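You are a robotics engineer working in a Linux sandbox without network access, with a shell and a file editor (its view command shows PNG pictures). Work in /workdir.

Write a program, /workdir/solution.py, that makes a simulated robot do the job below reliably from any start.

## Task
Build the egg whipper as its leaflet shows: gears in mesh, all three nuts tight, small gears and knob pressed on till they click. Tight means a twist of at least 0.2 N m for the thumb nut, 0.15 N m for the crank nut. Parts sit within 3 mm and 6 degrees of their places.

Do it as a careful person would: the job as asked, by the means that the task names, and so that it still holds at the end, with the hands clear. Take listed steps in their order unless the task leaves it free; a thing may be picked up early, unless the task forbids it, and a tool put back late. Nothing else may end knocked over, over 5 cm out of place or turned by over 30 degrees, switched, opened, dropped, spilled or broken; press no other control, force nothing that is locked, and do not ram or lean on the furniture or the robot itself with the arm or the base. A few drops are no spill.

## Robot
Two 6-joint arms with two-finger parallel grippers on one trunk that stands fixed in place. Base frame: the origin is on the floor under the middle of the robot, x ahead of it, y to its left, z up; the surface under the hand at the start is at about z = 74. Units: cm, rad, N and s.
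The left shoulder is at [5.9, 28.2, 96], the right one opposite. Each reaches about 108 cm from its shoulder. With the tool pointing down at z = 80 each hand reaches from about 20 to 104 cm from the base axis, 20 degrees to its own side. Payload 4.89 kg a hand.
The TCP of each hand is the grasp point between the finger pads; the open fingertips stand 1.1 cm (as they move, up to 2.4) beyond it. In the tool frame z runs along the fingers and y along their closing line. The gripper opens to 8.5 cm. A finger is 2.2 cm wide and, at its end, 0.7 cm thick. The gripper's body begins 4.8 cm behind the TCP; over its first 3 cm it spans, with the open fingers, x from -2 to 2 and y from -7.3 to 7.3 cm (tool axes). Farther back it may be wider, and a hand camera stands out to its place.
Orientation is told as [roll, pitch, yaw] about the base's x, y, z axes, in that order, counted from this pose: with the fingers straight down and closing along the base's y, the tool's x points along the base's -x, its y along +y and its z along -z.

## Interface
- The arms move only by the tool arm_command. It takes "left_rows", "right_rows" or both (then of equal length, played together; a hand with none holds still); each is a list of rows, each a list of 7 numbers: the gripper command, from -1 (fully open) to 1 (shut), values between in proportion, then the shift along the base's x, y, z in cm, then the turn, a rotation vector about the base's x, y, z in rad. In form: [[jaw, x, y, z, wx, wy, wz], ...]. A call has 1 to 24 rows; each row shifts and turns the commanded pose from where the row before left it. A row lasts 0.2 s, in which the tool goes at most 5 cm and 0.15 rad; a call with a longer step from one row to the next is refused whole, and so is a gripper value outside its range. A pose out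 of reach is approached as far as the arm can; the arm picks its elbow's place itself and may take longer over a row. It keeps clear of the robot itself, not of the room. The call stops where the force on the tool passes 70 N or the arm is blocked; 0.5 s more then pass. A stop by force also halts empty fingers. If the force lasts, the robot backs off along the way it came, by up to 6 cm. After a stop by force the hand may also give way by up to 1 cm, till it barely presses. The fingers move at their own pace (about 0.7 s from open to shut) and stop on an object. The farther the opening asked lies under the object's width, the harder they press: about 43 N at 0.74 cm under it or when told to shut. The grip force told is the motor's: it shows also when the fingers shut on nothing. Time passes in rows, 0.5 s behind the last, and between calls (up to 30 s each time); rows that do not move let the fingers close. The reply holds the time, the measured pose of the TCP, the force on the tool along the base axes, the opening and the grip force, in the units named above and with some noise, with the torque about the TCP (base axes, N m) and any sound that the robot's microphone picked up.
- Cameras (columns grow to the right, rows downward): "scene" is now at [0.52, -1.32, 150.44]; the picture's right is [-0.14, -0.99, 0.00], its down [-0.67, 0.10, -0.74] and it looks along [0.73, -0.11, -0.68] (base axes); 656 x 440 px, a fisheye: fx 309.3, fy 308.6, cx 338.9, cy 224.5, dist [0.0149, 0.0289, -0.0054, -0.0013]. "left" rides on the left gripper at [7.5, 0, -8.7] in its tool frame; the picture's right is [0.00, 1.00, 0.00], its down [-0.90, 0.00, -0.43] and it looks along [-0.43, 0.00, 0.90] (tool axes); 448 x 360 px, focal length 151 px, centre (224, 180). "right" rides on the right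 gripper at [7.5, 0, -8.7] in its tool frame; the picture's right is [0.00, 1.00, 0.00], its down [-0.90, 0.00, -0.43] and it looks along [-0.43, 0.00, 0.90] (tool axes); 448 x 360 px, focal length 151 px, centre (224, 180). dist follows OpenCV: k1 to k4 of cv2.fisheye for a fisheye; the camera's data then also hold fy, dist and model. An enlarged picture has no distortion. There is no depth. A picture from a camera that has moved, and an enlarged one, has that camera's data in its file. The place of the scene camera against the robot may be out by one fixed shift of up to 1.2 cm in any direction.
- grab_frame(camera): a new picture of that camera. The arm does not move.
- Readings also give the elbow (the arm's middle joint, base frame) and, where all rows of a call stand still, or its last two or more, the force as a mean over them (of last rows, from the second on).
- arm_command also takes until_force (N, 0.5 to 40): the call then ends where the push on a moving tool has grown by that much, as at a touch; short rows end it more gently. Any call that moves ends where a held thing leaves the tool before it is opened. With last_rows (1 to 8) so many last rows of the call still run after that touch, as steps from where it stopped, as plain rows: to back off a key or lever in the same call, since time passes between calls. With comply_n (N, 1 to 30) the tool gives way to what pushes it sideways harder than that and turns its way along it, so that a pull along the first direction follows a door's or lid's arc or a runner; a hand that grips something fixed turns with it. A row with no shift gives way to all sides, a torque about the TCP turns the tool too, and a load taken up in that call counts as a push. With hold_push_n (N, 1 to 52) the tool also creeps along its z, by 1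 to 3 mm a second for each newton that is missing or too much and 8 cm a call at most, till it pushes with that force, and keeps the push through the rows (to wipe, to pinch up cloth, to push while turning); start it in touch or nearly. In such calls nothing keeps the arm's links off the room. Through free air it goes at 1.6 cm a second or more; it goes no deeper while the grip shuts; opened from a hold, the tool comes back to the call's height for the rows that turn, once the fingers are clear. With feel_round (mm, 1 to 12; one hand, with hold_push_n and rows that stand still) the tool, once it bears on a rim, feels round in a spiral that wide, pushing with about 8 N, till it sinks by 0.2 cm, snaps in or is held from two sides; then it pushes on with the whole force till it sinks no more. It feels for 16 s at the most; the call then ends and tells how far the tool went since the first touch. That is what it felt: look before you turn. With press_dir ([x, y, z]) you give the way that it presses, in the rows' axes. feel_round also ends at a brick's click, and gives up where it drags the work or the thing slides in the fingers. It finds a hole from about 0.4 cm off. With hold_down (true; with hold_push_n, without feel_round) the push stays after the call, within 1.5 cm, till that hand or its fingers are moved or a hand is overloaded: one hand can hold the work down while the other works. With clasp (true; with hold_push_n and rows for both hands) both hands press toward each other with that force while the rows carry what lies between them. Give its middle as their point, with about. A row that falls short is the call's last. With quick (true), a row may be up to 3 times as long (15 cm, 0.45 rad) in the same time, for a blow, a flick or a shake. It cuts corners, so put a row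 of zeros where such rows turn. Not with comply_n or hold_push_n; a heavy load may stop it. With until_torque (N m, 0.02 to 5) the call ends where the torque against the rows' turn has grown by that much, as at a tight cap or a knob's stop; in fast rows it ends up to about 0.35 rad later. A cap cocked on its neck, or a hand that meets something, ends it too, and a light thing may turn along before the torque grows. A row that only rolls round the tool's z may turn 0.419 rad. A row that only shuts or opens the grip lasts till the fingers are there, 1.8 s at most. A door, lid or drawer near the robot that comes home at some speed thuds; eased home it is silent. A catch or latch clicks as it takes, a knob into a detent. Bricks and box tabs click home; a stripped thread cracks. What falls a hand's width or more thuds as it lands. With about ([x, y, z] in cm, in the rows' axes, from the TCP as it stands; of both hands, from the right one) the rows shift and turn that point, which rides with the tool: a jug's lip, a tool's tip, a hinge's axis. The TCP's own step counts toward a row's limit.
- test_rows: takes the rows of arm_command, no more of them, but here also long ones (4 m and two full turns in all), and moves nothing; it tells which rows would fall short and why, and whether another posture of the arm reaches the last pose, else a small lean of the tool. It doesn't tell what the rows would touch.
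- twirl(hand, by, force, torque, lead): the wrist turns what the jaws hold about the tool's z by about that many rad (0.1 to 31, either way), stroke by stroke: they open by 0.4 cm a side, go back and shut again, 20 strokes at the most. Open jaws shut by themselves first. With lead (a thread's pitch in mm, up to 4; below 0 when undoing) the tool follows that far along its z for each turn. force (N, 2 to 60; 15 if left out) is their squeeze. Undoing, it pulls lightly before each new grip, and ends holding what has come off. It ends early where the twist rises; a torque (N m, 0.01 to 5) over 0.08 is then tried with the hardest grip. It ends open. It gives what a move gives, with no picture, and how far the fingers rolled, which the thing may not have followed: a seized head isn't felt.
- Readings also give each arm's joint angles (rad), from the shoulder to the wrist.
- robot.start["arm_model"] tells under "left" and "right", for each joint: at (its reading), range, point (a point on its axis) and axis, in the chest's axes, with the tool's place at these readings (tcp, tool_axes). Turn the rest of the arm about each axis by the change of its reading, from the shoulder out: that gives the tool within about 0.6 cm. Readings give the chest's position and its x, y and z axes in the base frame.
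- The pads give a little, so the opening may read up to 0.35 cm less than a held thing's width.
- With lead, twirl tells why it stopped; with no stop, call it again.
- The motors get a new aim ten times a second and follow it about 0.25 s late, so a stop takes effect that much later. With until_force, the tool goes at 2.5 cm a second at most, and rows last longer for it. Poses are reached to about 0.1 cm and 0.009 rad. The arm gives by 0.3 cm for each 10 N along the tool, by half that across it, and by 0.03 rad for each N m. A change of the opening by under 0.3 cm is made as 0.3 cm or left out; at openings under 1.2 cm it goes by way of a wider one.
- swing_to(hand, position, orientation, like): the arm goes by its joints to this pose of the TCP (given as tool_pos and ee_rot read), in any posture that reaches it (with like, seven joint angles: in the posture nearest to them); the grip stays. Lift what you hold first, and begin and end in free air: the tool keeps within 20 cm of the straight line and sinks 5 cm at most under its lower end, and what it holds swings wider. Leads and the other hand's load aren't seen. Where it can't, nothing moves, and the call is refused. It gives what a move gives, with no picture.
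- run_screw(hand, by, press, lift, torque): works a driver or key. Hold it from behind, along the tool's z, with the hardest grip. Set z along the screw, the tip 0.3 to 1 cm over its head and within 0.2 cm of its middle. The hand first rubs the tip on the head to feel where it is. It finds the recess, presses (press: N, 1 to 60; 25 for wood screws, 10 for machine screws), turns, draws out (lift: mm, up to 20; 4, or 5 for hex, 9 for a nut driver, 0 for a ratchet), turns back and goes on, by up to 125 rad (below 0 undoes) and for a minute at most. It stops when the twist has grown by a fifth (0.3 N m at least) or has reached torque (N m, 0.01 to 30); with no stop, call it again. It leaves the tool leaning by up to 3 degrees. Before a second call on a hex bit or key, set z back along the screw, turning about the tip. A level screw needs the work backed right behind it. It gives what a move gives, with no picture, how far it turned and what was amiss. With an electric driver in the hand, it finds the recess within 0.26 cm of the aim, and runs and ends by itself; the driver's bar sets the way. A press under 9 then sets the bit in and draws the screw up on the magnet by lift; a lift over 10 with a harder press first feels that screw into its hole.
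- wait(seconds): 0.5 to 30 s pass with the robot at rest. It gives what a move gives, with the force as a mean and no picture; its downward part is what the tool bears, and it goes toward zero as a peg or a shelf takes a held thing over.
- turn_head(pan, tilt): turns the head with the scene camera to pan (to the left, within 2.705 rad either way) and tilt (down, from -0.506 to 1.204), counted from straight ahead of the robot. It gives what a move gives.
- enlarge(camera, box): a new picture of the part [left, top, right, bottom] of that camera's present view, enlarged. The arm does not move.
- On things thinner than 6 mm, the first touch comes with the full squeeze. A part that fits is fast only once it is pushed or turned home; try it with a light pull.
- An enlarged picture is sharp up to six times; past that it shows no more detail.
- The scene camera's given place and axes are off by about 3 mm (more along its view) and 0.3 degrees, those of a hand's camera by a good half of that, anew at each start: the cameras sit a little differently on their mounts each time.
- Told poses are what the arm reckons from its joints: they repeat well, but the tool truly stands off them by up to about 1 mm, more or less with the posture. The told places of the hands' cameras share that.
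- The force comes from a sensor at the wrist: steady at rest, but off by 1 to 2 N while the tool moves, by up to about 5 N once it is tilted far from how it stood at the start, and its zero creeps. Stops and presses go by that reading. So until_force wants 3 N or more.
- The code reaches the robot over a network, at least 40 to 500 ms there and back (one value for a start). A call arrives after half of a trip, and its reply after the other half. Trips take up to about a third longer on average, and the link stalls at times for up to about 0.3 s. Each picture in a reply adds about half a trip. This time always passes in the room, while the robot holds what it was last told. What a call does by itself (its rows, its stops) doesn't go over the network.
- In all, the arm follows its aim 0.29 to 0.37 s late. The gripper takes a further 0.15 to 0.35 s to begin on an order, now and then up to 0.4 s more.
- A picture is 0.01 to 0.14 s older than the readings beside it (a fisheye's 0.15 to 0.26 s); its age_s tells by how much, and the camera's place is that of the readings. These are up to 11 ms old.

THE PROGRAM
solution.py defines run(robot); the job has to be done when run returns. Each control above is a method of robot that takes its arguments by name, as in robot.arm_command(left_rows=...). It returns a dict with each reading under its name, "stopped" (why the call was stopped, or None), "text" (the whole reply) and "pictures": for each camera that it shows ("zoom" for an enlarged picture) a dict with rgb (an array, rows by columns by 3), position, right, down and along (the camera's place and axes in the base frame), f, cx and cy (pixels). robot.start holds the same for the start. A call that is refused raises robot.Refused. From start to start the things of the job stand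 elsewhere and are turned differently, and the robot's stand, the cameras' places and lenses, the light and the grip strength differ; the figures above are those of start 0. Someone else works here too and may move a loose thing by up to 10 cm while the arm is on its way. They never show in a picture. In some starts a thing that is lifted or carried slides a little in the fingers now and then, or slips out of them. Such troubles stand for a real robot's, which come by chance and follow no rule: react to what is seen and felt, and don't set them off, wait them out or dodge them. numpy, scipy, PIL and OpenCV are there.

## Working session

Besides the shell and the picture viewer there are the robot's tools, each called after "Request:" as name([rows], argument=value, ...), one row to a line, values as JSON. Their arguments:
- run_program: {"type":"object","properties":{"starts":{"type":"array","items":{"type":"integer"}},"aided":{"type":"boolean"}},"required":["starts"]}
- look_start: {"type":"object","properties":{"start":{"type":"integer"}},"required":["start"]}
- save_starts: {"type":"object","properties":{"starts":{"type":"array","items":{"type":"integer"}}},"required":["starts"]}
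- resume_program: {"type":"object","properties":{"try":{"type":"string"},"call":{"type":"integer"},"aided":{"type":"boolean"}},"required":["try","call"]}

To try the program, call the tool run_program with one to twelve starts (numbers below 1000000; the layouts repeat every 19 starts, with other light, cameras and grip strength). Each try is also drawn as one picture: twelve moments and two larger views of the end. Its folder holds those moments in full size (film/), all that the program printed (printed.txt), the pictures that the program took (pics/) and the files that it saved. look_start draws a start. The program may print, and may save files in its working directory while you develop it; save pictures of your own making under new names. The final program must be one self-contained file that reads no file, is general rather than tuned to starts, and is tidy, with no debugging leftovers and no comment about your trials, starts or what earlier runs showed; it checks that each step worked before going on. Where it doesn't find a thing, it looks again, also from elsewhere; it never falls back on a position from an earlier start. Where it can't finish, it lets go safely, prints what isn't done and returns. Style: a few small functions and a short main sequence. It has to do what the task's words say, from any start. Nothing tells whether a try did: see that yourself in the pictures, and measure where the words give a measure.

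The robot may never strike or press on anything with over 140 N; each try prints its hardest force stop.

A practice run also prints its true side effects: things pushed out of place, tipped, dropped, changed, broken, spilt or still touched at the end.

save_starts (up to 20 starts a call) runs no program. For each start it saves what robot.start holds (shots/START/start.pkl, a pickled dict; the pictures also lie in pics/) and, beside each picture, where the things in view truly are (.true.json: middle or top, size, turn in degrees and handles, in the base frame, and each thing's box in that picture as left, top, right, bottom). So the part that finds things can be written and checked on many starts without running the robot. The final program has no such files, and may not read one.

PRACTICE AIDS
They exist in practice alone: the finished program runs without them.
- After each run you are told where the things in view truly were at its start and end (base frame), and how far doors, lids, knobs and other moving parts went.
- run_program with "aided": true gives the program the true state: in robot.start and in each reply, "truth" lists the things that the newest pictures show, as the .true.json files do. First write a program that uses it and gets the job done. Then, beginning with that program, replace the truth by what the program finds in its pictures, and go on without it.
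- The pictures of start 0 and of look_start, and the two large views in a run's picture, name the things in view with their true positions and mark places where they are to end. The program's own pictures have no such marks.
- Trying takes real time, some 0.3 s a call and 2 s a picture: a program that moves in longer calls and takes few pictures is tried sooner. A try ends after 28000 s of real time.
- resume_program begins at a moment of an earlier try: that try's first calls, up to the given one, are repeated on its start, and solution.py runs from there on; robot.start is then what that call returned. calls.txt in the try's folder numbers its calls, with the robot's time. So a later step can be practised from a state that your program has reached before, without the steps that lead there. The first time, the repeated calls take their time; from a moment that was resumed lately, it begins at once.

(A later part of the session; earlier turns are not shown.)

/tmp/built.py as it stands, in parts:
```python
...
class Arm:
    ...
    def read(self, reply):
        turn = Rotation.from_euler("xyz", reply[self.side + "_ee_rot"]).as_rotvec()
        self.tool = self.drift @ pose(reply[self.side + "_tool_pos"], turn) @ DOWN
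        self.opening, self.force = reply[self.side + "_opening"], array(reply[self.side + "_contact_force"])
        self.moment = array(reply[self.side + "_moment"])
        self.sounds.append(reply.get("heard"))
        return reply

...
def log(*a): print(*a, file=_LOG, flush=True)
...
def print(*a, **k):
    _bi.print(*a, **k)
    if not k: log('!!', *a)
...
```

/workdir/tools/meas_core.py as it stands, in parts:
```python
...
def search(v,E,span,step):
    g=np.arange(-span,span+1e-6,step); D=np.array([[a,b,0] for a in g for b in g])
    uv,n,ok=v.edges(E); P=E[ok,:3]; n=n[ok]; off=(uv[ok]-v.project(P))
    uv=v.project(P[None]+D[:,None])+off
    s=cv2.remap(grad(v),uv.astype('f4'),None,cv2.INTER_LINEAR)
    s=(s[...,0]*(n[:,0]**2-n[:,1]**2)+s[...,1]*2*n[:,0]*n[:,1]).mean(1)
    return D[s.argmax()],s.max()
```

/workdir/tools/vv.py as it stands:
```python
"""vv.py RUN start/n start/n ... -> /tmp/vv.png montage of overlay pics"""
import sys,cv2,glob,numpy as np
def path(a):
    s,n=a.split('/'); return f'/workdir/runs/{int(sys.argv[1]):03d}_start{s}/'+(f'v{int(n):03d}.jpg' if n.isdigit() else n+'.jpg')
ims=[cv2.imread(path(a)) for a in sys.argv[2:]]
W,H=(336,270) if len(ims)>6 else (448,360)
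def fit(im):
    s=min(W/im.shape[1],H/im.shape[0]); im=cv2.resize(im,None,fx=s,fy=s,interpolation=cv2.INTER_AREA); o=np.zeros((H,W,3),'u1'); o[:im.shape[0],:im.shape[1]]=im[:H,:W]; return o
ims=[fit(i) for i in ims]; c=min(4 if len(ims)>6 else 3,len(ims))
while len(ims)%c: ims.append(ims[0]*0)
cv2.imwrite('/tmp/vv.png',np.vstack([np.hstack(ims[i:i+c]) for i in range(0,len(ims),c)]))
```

View /tmp/vv.png

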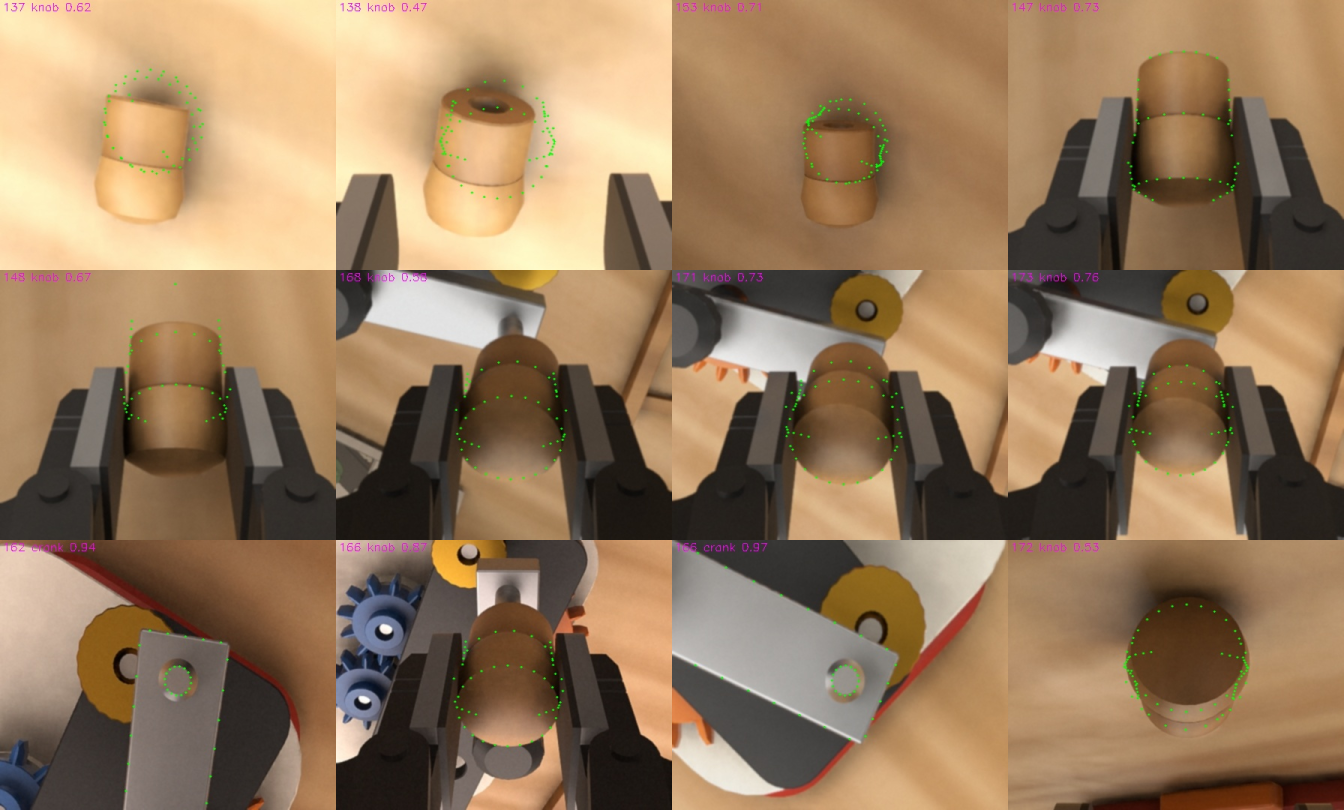

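```bash
cd /workdir && cat > tools/slides.py <<'E'
"""list in-hand wide refits and troubles of runs"""
import sys,re,glob
for f in sorted(sum([glob.glob(f'/workdir/runs/{int(r):03d}_*/log.txt') for r in sys.argv[1:]],[])):
    L=open(f).read().split('\n'); s=f.split('start')[1].split('/')[0]; prev=None
    for l in L:
        m=re.search(r'v(\d+) fit (.*?) n=(\d) sup=([\d.]+) at \[(.*?)\] d=\[(.*?)\] tilt=\[(.*?)\]',l)
        if m and prev and prev[2]==m[2] and m[3]=='1' and float(prev[4])<.8 and float(m[4])>float(prev[4])+.04 and m[2]not in('base','knob'): print(s,m[1],m[2],prev[4],'->',m[4],'z',m[5].split()[2],'d',m[6],'tilt',m[7])
        prev=m
E
python3 tools/slides.py 20; python3 tools/vv.py 20 6/059 6/060 6/061 6/062 6/038 5/079 5/080 3/025 3/026 2/098 5/173 5/174
```

```text
2 006 bowl 0.57 -> 0.71 z 74.011 d 0.048 0.107 0.035 tilt 0.012 0.013
2 007 bowl 0.71 -> 0.84 z 74.009 d 0.187 0.167 0.031 tilt 0.    0.001
2 011 bowl 0.49 -> 0.81 z 93.751 d -0.009  0.118  0.066 tilt -0.012  0.014
2 096 bridge 0.68 -> 0.74 z 95.86 d -0.037 -0.002 -0.08  tilt -0.005 -0.026
2 099 bridge 0.58 -> 0.77 z 93.87 d -0.001 -0.001  0.003 tilt 0.002 0.003
3 006 bowl 0.59 -> 0.88 z 74.075 d 0.001 0.186 0.028 tilt -0.001  0.   
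3 010 bowl 0.38 -> 0.76 z 91.129 d -0.031  0.118  0.162 tilt -0.018  0.014
3 024 deck 0.56 -> 0.91 z 91.221 d 0.015 0.028 0.23  tilt 0.008 0.024
3 026 deck 0.33 -> 0.91 z 88.994 d -0.003  0.003  0.441 tilt 0.006 0.006
3 048 small gear 0.78 -> 0.84 z 74.124 d -0.021 -0.035 -0.021 tilt  0.003 -0.001
3 075 large gear 0.77 -> 0.83 z 89.284 d -0.031  0.006 -0.179 tilt -0.027  0.004
3 136 crank nut 0.73 -> 0.96 z 74.034 d -0.001  0.033 -0.011 tilt -0.004 -0.002
5 006 bowl 0.65 -> 0.91 z 74.076 d -0.036  0.198  0.032 tilt -0.006 -0.001
5 010 bowl 0.40 -> 0.85 z 93.216 d -0.038  0.085  0.558 tilt -0.002  0.02 
5 080 sleeve 0.39 -> 0.97 z 91.503 d -0.132 -0.015 -0.009 tilt 0.015 0.007
5 142 crank nut 0.15 -> 1.00 z 73.999 d  0.007  0.004 -0.001 tilt -0.  0.
5 174 funnel 0.51 -> 0.94 z 90.523 d  0.035 -0.015 -0.314 tilt  0.002 -0.002
6 006 bowl 0.65 -> 0.93 z 74.049 d 0.028 0.125 0.035 tilt 0.005 0.008
6 010 bowl 0.44 -> 0.90 z 91.148 d 0.038 0.115 0.134 tilt -0.02   0.008
6 039 beater 0.60 -> 0.88 z 84.529 d  0.015 -0.001  0.228 tilt  0.001 -0.002
6 057 small gear 0.62 -> 0.77 z 73.94 d -0.168 -0.088  0.111 tilt -0.06   0.037
6 060 small gear 0.52 -> 0.79 z 76.072 d -0.002 -0.001 -0.001 tilt  0.004 -0.   
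```

View /tmp/vv.png

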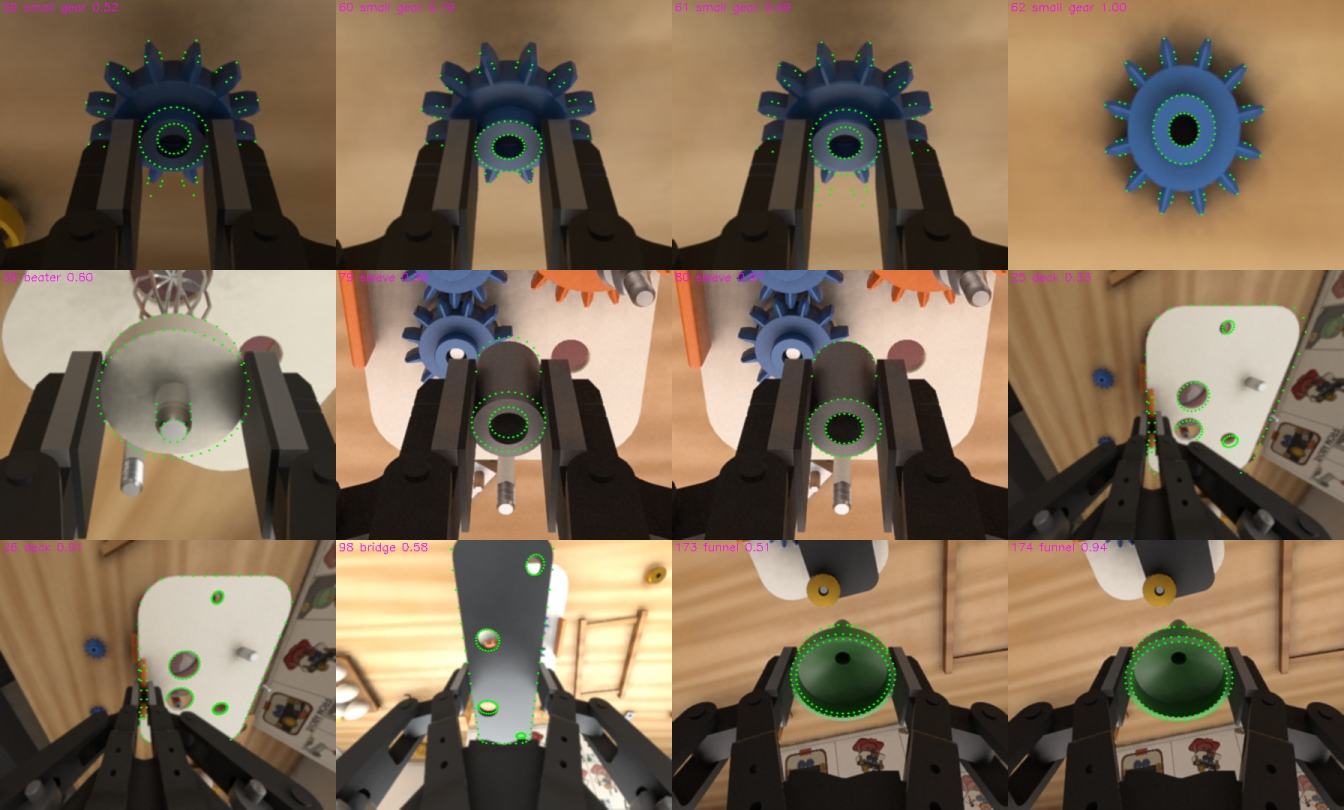

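```bash
cd /workdir && wc -l src/* && cat src/00_head.py src/10_geometry.py src/20_parts.py
```

```text
   26 src/00_head.py
  117 src/10_geometry.py
  171 src/20_parts.py
  298 src/30_vision.py
  157 src/40_arm.py
  109 src/50_bench.py
  161 src/55_finding.py
  187 src/60_hands.py
  246 src/70_steps.py
 1472 total
"""Build the egg whipper as its leaflet shows.

The parts are found in the head camera's picture. A hand camera then measures each part, first
where it lies and again in the fingers, and measures the place where it is to go. Every seat,
click and twist is checked before the next step. Lengths are in cm, poses are 4 x 4 matrices.
"""
import itertools
from contextlib import suppress
from dataclasses import dataclass, field

import cv2
import numpy as np
from numpy import array, pi
from numpy.linalg import inv, norm
from scipy.spatial.transform import Rotation

TABLE = 74.0
UP = array([0.0, 0.0, 1.0])


class Trouble(Exception):
    """A step did not work."""


class NoWay(Trouble):
    """An arm cannot get to where it is wanted."""
# ---------------------------------------------------------------- geometry

def unit(v):
    return v / (norm(v, axis=-1, keepdims=True) + 1e-9)


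def wrap(angle, period=2 * pi):
    return (angle + period / 2) % period - period / 2


def pose(place=(0, 0, 0), turn=(0, 0, 0)):
    """One pose or many, from places and rotation vectors."""
    place, turn = np.broadcast_arrays(array(place, float), array(turn, float))
    out = np.zeros(place.shape[:-1] + (4, 4))
    out[..., :3, :3] = Rotation.from_rotvec(turn.reshape(-1, 3).copy()).as_matrix().reshape(place.shape + (3,))
    out[..., :3, 3], out[..., 3, 3] = place, 1
    return out


def spin(yaw):
    return pose(turn=np.multiply.outer(yaw, UP))


def shift(x=0, y=0, z=0):
    return pose((x, y, z))


def turned(frame, vectors):
    return vectors @ np.swapaxes(frame[..., :3, :3], -1, -2)


def moved(frame, points):
    return turned(frame, points) + frame[..., None, :3, 3]


def turn_of(frame):
    return Rotation.from_matrix(frame[..., :3, :3]).as_rotvec()


def yaw_of(frame):
    return np.arctan2(frame[..., 1, 0] - frame[..., 0, 1], frame[..., 0, 0] + frame[..., 1, 1])


def nudged(frame, change):
    """The pose shifted by change[:3] and turned about its own origin by change[3:]."""
    out = pose(turn=change[..., 3:]) @ frame
    out[..., :3, 3] = frame[:3, 3] + change[..., :3]
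    return out


def grid(*axes):
    return np.stack(np.meshgrid(*axes, indexing="ij"), -1).reshape(-1, len(axes))


def block(half_x, half_y, bottom, top, x=0.0, y=0.0, corner=0.0):
    """An upright box with rounded corners."""
    return [x, y, half_x, half_y, corner, bottom, top]


def drum(radius, bottom, top, x=0.0, y=0.0):
    return block(radius, radius, bottom, top, x, y, radius)


def distance(points, blocks):
    """Signed distance from points to the nearest of the blocks."""
    x, y, half_x, half_y, corner, bottom, top = array(blocks, "f4").T
    points = points.astype("f4")
    dx = abs(points[..., :1] - x) - half_x + corner
    dy = abs(points[..., 1:2] - y) - half_y + corner
    flat = np.hypot(dx.clip(0), dy.clip(0)) + np.maximum(dx, dy).clip(max=0) - corner
    tall = np.maximum(bottom - points[..., 2:], points[..., 2:] - top)
    return (np.hypot(flat.clip(0), tall.clip(0)) + np.maximum(flat, tall).clip(max=0)).min(-1)


# An edge is a row: point (3), direction (3), the side from which it shows (3), and, for the
# outline of a round flank, how far it stands off the point as seen from the camera (1).

def ring(radius, z, x=0.0, y=0.0, side=0, count=36, lid=0):
    angle = np.arange(count) * 2 * pi / count
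    out = np.c_[np.cos(angle), np.sin(angle), 0 * angle]
    return np.c_[radius * out + [x, y, z], np.cross(UP, out), side * out + lid * UP, 0 * angle]


def line(start, end, count, side=0):
    start, end = array(start, float), array(end, float)
    along, share = unit(end - start), (np.arange(count)[:, None] + 0.5) / count
    return np.c_[start + share * (end - start), np.tile([*along, *(side * np.cross(along, UP)), 0], (count, 1))]


def flank(radius, bottom, top_radius, top, x=0.0, y=0.0, count=5):
    axis = line((x, y, bottom), (x, y, top), count)[:, :9]
    radii = np.linspace(radius, top_radius, 2 * count + 1)[1::2]
    return np.r_[np.c_[axis, radii], np.c_[axis, -radii]]


def frame_edges(half_x, half_y, z, x=0.0, y=0.0, corner=0.0, side=0, counts=(12, 8)):
    """The outline of a rounded rectangle."""
    rows = []
    for quarter in range(4):
        a, b = (half_y, half_x) if quarter % 2 else (half_x, half_y)
        piece = [line((corner - a, -b, z), (a - corner, -b, z), counts[quarter % 2], side)]
        if corner:
            piece.append(ring(corner, z, a - corner, b - corner, side, 16)[1:4])
        rows.append(placed(shift(x, y) @ spin(quarter * pi / 2), np.vstack(piece)))
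    return np.vstack(rows)


def teeth(count, root, tip, z):
    tooth = np.r_[line((root, -0.2, z), (tip - 0.3, -0.19, z), 2), line((root, 0.2, z), (tip - 0.3, 0.19, z), 2),
                  line((tip, -0.1, z), (tip, 0.1, z), 1)]
    return np.vstack(placed(spin(np.arange(count) * 2 * pi / count), tooth))


def placed(frame, edges):
    stand_off = np.broadcast_to(edges[:, 9:], frame.shape[:-2] + (len(edges), 1))
    return np.concatenate([moved(frame, edges[:, :3]), turned(frame, edges[:, 3:6]),
                           turned(frame, edges[:, 6:9]), stand_off], -1)
# ---------------------------------------------------------------- the parts

@dataclass
class Grip:
    """How the fingers take a thing, in its own frame."""
    point: tuple                 # the middle between the pads
    width: float
    below: float                 # how far the fingertips reach below that point
    yaws: tuple = tuple(np.arange(24) * pi / 12)
    pitches: tuple = (0, -0.2, 0.2, -0.35, 0.35, -0.5, 0.5)
    lean: float = 0.0            # the slope of the faces that the pads lie on


@dataclass(eq=False)
class Kind:
    """What a sort of thing looks like, in its own frame: z up, the origin in its underside."""
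    name: str
    blocks: list                 # its solid body
    edges: list
    spots: dict                  # colour name: points that show this colour
    period: float = 0.0          # the range of turns about z that look different; 0 if round
    rests: list = field(default_factory=lambda: [shift()])
    lean: float = 0.0            # how far it may lean where it lies
    step: float = 0.0            # how finely the table is searched for it; by its size if 0

    def __post_init__(self):
        self.edges = np.vstack(self.edges)
        self.spots = {colour: np.vstack(rows)[:, :3] for colour, rows in self.spots.items()}
        self.height = max(b[6] for b in self.blocks)
        self.radius = max(np.hypot(abs(b[0]) + b[2] - b[4], abs(b[1]) + b[3] - b[4]) + b[4] for b in self.blocks)
        self.step = self.step or np.clip(self.radius / 10, 0.3, 2.0)
        self.middle = next(iter(self.spots.values())).mean(0)
        self.span = norm(self.edges[:, :3] - self.middle, axis=1).max()


POSTS = [(-8.2, 0.0), (8.2, 0.0)]
BEATER_HOLES = [(-2.1, -2.0), (2.1, -2.0)]
SHAFT, FUNNEL_HOLE, CRANK_PIN = (-3.55, 3.41), (3.5, 3.0), (5.55, 0.0)

BASE = Kind(
    "base",
    [block(10.5, 7.2, 0, 1.6, corner=3), *(drum(0.8, 1.6, 9.2, *at) for at in POSTS),
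     *(drum(0.4, 9.2, 14.4, *at) for at in POSTS)],
    [frame_edges(10.52, 7.22, 1.32, corner=3), ring(6.06, 2.28), ring(5.79, 2.28),
     frame_edges(3, 0.6, 1.38, y=-7.82, counts=(8, 2))[:10],
     *(rows for at in POSTS for rows in (ring(0.3, 14.4, *at, count=20), ring(0.4, 14.3, *at, count=20), ring(0.8, 9.2, *at, count=16),
                                         flank(0.4, 9.6, 0.4, 12.8, *at), flank(0.8, 3, 0.8, 9, *at)))],
    {"red": [frame_edges(9.7, 6.5, 1.6, corner=3, counts=(3, 1))[::2], ring(3, 1.6, count=4)],
     "orange": [line((-3, -8.0, 1.38), (3, -8.0, 1.38), 4)]}, 2 * pi)
BOWL = Kind(
    "bowl", [drum(5.5, 0, 0.2), *(drum(0.7, 0, 7.5, *at) for at in ring(5.7, 0, count=20)[:, :2])],
    [ring(6.31, 7.66, count=60), ring(6.17, 7.66, count=60), ring(5.43, 0.35, count=30)],
    {"glass": [ring(3.5, 0.3, count=8), ring(6.18, 7.55, count=12)]})
DECK = Kind(
    "deck",
    [block(9.7, 6.6, 0, 0.5, corner=3), block(3, 0.27, 0.5, 2.5, y=-6.13), drum(0.45, 0.5, 2.1, *SHAFT)],
    [frame_edges(9.7, 6.6, 0.5, corner=3), ring(0.85, 0.5, *FUNNEL_HOLE, count=20),
     frame_edges(3, 0.27, 2.5, y=-6.13, counts=(6, 1)), *(ring(0.455, 0.5, *at, count=16) for at in POSTS),
     *(ring(1.54, 0.5, *at, count=24) for at in BEATER_HOLES)],
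    {"white": [frame_edges(8.9, 5.2, 0.5, corner=2, counts=(3, 2))[::2], ring(0.8, 0.5, y=2, count=2)],
     "orange": [line((-3, -6.13, 2.3), (3, -6.13, 2.3), 3)]}, 2 * pi,
    [shift(z=0.7)], lean=0.1)
BRIDGE = Kind(
    "bridge", [block(9.7, 2.87, 0, 0.8, y=1.865, corner=1.2)],
    [frame_edges(9.7, 2.87, 0.8, y=1.865, corner=1.2, counts=(16, 5)), ring(0.925, 0.8, *SHAFT, count=24),
     ring(0.85, 0.8, *FUNNEL_HOLE, count=24), *(ring(0.5, 0.8, *at, count=20) for at in POSTS)],
    {"slate": [frame_edges(9.0, 2.2, 0.8, y=1.865, counts=(5, 1))]}, 2 * pi, [shift(z=1.0)], lean=0.05)
BEATER = Kind(
    "beater", [drum(1.2, 0, 5.9), drum(1.48, 5.9, 6.5), drum(1.78, 6.5, 7.3), drum(0.39, 7.3, 8.5)],
    [ring(1.78, 7.3, count=48), ring(1.78, 6.5, side=1), ring(0.29, 8.55, count=12), flank(0.39, 7.4, 0.39, 8.3, count=3)],
    {"ivory": [ring(1.2, 7.3, count=8)]}, rests=[shift(), shift(z=0.8)])
SMALL_GEAR = Kind(
    "small gear", [drum(2.3, 0, 0.5), drum(1.62, 0, 1.0), drum(0.87, 1.0, 1.6)],
    [ring(0.87, 1.6), ring(0.42, 1.6, count=24), teeth(12, 1.75, 2.38, 0.6)],
    {"blue": [ring(1.3, 1.0, count=8)]}, pi / 6)
LARGE_GEAR = Kind(
    "large gear", [drum(3.7, 0, 0.8), drum(3.03, 0, 1.6), drum(1.1, 1.6, 2.2), drum(0.8, 2.2, 7.0),
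                   drum(0.5, 7.0, 7.9), drum(0.3, 7.9, 9.07)],
    [ring(3.02, 1.7, count=40), ring(0.7, 7.04, count=20), flank(0.8, 2.5, 0.8, 6.8, count=8),
     ring(0.2, 9.08, count=24), ring(0.3, 8.98, side=-1, lid=0.2, count=24), flank(0.3, 8.1, 0.3, 8.9, count=3),
     teeth(20, 3.15, 3.78, 1.0)],
    {"orange": [ring(2.2, 1.6, count=10)]}, pi / 10)
SQUARE_END = np.vstack([frame_edges(0.45, 0.45, z, side=side, counts=(6, 6)) for z, side in ((7.04, 1), (7.8, 0))])
SLEEVE = Kind(
    "sleeve", [drum(0.88, 0, 2.7)],
    [ring(0.88, 2.7), ring(0.45, 2.7, count=24), flank(0.9, 0.2, 0.9, 2.5), ring(0.88, 0, side=1, count=20)],
    {"grey": [ring(0.66, 2.7, count=4), line((0, 0, 0.2), (0, 0, 1.6), 3)]})
THUMB_NUT = Kind(
    "thumb nut", [drum(1.37, 0.45, 1.5), drum(0.9, 0, 0.45)],
    [ring(1.36, 1.5), ring(0.42, 1.5, count=24), ring(1.37, 0.48, side=1, count=24)],
    {"brass": [ring(0.9, 1.5, count=6)], "dark": [ring(0.1, 1.4, count=2)]})
CRANK = Kind(
    "crank", [block(3.72, 0.98, 0, 1.0, x=2.72), drum(0.4, 1.0, 2.45, *CRANK_PIN)],
    [frame_edges(3.72, 0.98, 1.0, x=2.72, counts=(12, 5)), frame_edges(0.49, 0.49, 1.0, counts=(5, 5)),
     ring(0.27, 2.45, *CRANK_PIN, count=16), flank(0.4, 1.1, 0.4, 2.3, *CRANK_PIN, count=3)],
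    {"silver": [line((0.8, 0, 1), (5, 0, 1), 5)]}, 2 * pi)
CRANK_NUT = Kind(
    "crank nut", [drum(1.21, 0.44, 1.16), drum(0.8, 0, 1.56)],
    [ring(1.21, 1.16, side=-1), ring(1.22, 0.44, side=1), flank(1.22, 0.5, 1.22, 1.1, count=2), ring(0.8, 1.56, count=16)],
    {"black": [ring(0.7, 1.2, count=6)]})
KNOB = Kind(
    "knob", [drum(1.14, 0, 3.0), drum(0.7, 3.0, 3.25)],
    [flank(1.15, 0.1, 1.15, 1.45), flank(1.16, 1.6, 1.3, 2.36, count=4), flank(1.3, 2.4, 1.15, 2.98, count=4),
     flank(1.1, 3.03, 0.62, 3.28, count=3), ring(1.15, 0, side=1, lid=-1, count=24), ring(1.15, 1.55, side=1, count=16),
     ring(1.3, 2.38, side=-1, lid=0.2, count=24), ring(1.14, 3.0, side=1, lid=1, count=24), ring(0.42, 0, lid=-1, count=12)],
    {"brown": [line((0, 0, 0.2), (0, 0, 3.2), 5)]}, rests=[pose((-1.7, 0, 1.15), (0, pi / 2 - 0.06, 0)), shift()], step=0.4)
FUNNEL = Kind(
    "funnel", [drum(0.7, 0, 4.4), drum(1.6, 4.9, 5.5), drum(2.68, 5.6, 6.68)],
    [ring(2.7, 6.68, count=48), ring(2.43, 6.68, count=48), ring(2.66, 5.6, side=1), flank(0.7, 0.1, 0.7, 3.0)],
    {"green": [ring(1.7, 6.3, count=8)]}, rests=[shift(), shift(z=2.8)])
STRAINER = Kind(
    "strainer", [drum(2.69, 0.9, 1.83), drum(2.2, 0, 0.9)],
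    [ring(2.71, 1.83, count=48), ring(2.43, 1.83, count=48), ring(2.68, 0.89, side=1)],
    {"yellow": [ring(2.57, 1.8, count=8), ring(0.6, 1.0, count=3)]})

LEAFLET = Kind(
    "leaflet", [block(7.9 - 0.6 * step, 21, 0, 2.2 * step + 1.3, x=7.7 + 0.6 * step) for step in range(12)],
    [line((0, -21, 0.2), (0, 21, 0.2), 16), line((14.5, -21, 26.5), (14.5, 21, 26.5), 16),
     *(line((0, y, 0.2), (14.5, y, 26.5), 12) for y in (-21, 21))],
    {"paper": [*(line((1, y, 2), (14, y, 25.6), 4) for y in (-19.5, 0, 19.5)), line((0.5, -20, 1), (0.5, 20, 1), 6)],
     "wood": [line((-1.2, -20, 0), (-1.2, 20, 0), 8)]}, pi / 3)
RACK = Kind(
    "rack", [block(10.15, 2.5, 6.3, 7.3), *(block(0.6, 2.2, 0, 6.3, x) for x in (-9.15, 9.15)),
             *(block(0.8, 4.1, 0, 0.9, x) for x in (-9.15, 9.15))],
    [frame_edges(10.15, 2.5, 7.3, counts=(10, 4)), ring(1.68, 7.3, -5.85, count=12), ring(1.68, 7.3, count=12),
     ring(1.02, 7.3, 6.3, count=10), *(frame_edges(0.8, 4.1, 0.6, x, counts=(1, 3)) for x in (-9.15, 9.15))],
    {"wood": [frame_edges(9.5, 2.1, 7.3, counts=(3, 1))],
     "brown": [line((x, -2, 0.5), (x, -2, 4), 3) for x in (-9.15, 9.15)]
     + [line((x, 2, 0.5), (x, 2, 4), 3) for x in (-9.15, 9.15)]}, pi / 3, [spin(-pi / 2), spin(pi / 2)], step=0.7)
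EGGS = list(itertools.product((-5.9, 0, 5.9), (-2.93, 2.93)))
EGG_TRAY = Kind(
    "egg tray", [block(9.6, 6.4, 0, 2.6), block(8.2, 5.2, 2.6, 7.0, corner=2.2)],
    [rows for at in EGGS for rows in (flank(1.8, 3.4, 2.2, 4.4, *at, count=2), flank(2.2, 4.4, 1.8, 5.8, *at, count=2),
                                      ring(2.0, 5.3, *at, side=-1, count=10))],
    {"paper": [ring(1.2, 5.0, *at, count=3) for at in EGGS]}, pi)

WOOD = (0.22, -0.29)
# Lowest and highest brightness, red over green and blue over green: logarithms, taken against the table.
COLOURS = {
    "red": [(-0.7, 0.2, 0.1), (0.1, 0.8, 0.3)], "orange": [(-0.6, 0.12, -0.55), (0.15, 0.5, 0.03)],
    "yellow": [(-0.9, -0.2, -1.1), (0.4, 0.15, -0.25)], "green": [(-1.2, -0.75, -0.35), (-0.3, -0.42, -0.05)],
    "blue": [(-0.9, -0.7, 0.48), (0.0, -0.33, 0.8)], "brown": [(-0.9, 0.04, -0.3), (-0.15, 0.22, -0.04)],
    "white": [(0.2, -0.25, 0.18), (0.7, -0.14, 0.3)], "silver": [(-0.2, -0.25, 0.2), (0.7, -0.13, 0.34)],
    "grey": [(-0.7, -0.25, 0.19), (0.2, -0.12, 0.32)], "slate": [(-0.85, -0.24, 0.2), (-0.3, -0.13, 0.33)],
    "black": [(-1.7, -0.24, 0.2), (-0.5, -0.13, 0.33)], "glass": [(-0.1, -0.22, 0.1), (0.5, -0.08, 0.28)],
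    "ivory": [(-0.3, -0.25, 0.16), (0.7, -0.12, 0.3)],
    "bare": [(-0.15, -0.04, -0.05), (0.2, 0.04, 0.06)],
    "brass": [(-0.9, -0.22, -1.1), (0.6, 0.15, 0.15)], "dark": [(-3.0, -0.4, -1.2), (-0.6, 0.5, 0.4)],
    "paper": [(-0.6, -0.22, 0.15), (0.5, -0.08, 0.3)], "wood": [(-0.8, -0.05, -0.1), (0.3, 0.1, 0.08)]}

PLATES = [BRIDGE, DECK, BASE]

ACROSS = (0, pi)
GRIPS = {
    BOWL: Grip((0, 6.0, 6.6), 0.3, 1.0, pitches=(0,), lean=-0.09),
    DECK: Grip((0, -6.13, 1.7), 0.54, 0.9, ACROSS, (0,)),
    BEATER: Grip((0, 0, 7.0), 3.56, 0.38),
    SMALL_GEAR: Grip((0, 0, 1.4), 1.74, 0.3, pitches=(0, -0.2, 0.2, -0.3, 0.3)),
    LARGE_GEAR: Grip((0, 0, 5.8), 1.6, 1.2),
    SLEEVE: Grip((0, 0, 2.1), 1.8, 0.8),
    BRIDGE: Grip((0, 1.865, 0.5), 5.74, 1.0, ACROSS, (0,)),
    THUMB_NUT: Grip((0, 0, 1.0), 2.76, 0.6),
    CRANK: Grip((2.4, 0, 0.7), 1.96, 0.5, ACROSS),
    CRANK_NUT: Grip((0, 0, 0.85), 2.44, 0.6),
    KNOB: Grip((0, 0, 2.3), 2.6, 1.0, pitches=(0, -0.3, 0.3, -0.55, 0.55, -0.68, 0.68, -0.85, 0.85, -1.0, 1.0)),
    FUNNEL: Grip((0, 0, 6.2), 5.4, 1.1),
    STRAINER: Grip((0, 0, 1.5), 5.4, 0.52)}

SEARCH_ORDER = [RACK, BEATER, BEATER, BASE, DECK, BRIDGE, LARGE_GEAR, SMALL_GEAR, SMALL_GEAR, FUNNEL, BOWL, LEAFLET, EGG_TRAY,
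                STRAINER, CRANK, THUMB_NUT, THUMB_NUT, SLEEVE, SLEEVE, CRANK_NUT, KNOB]
LEAST_SCORE = {LARGE_GEAR: 0.2, BEATER: 0.65, CRANK: 0.5, THUMB_NUT: 0.6, SLEEVE: 0.5, CRANK_NUT: 0.55, RACK: 0.2}
```

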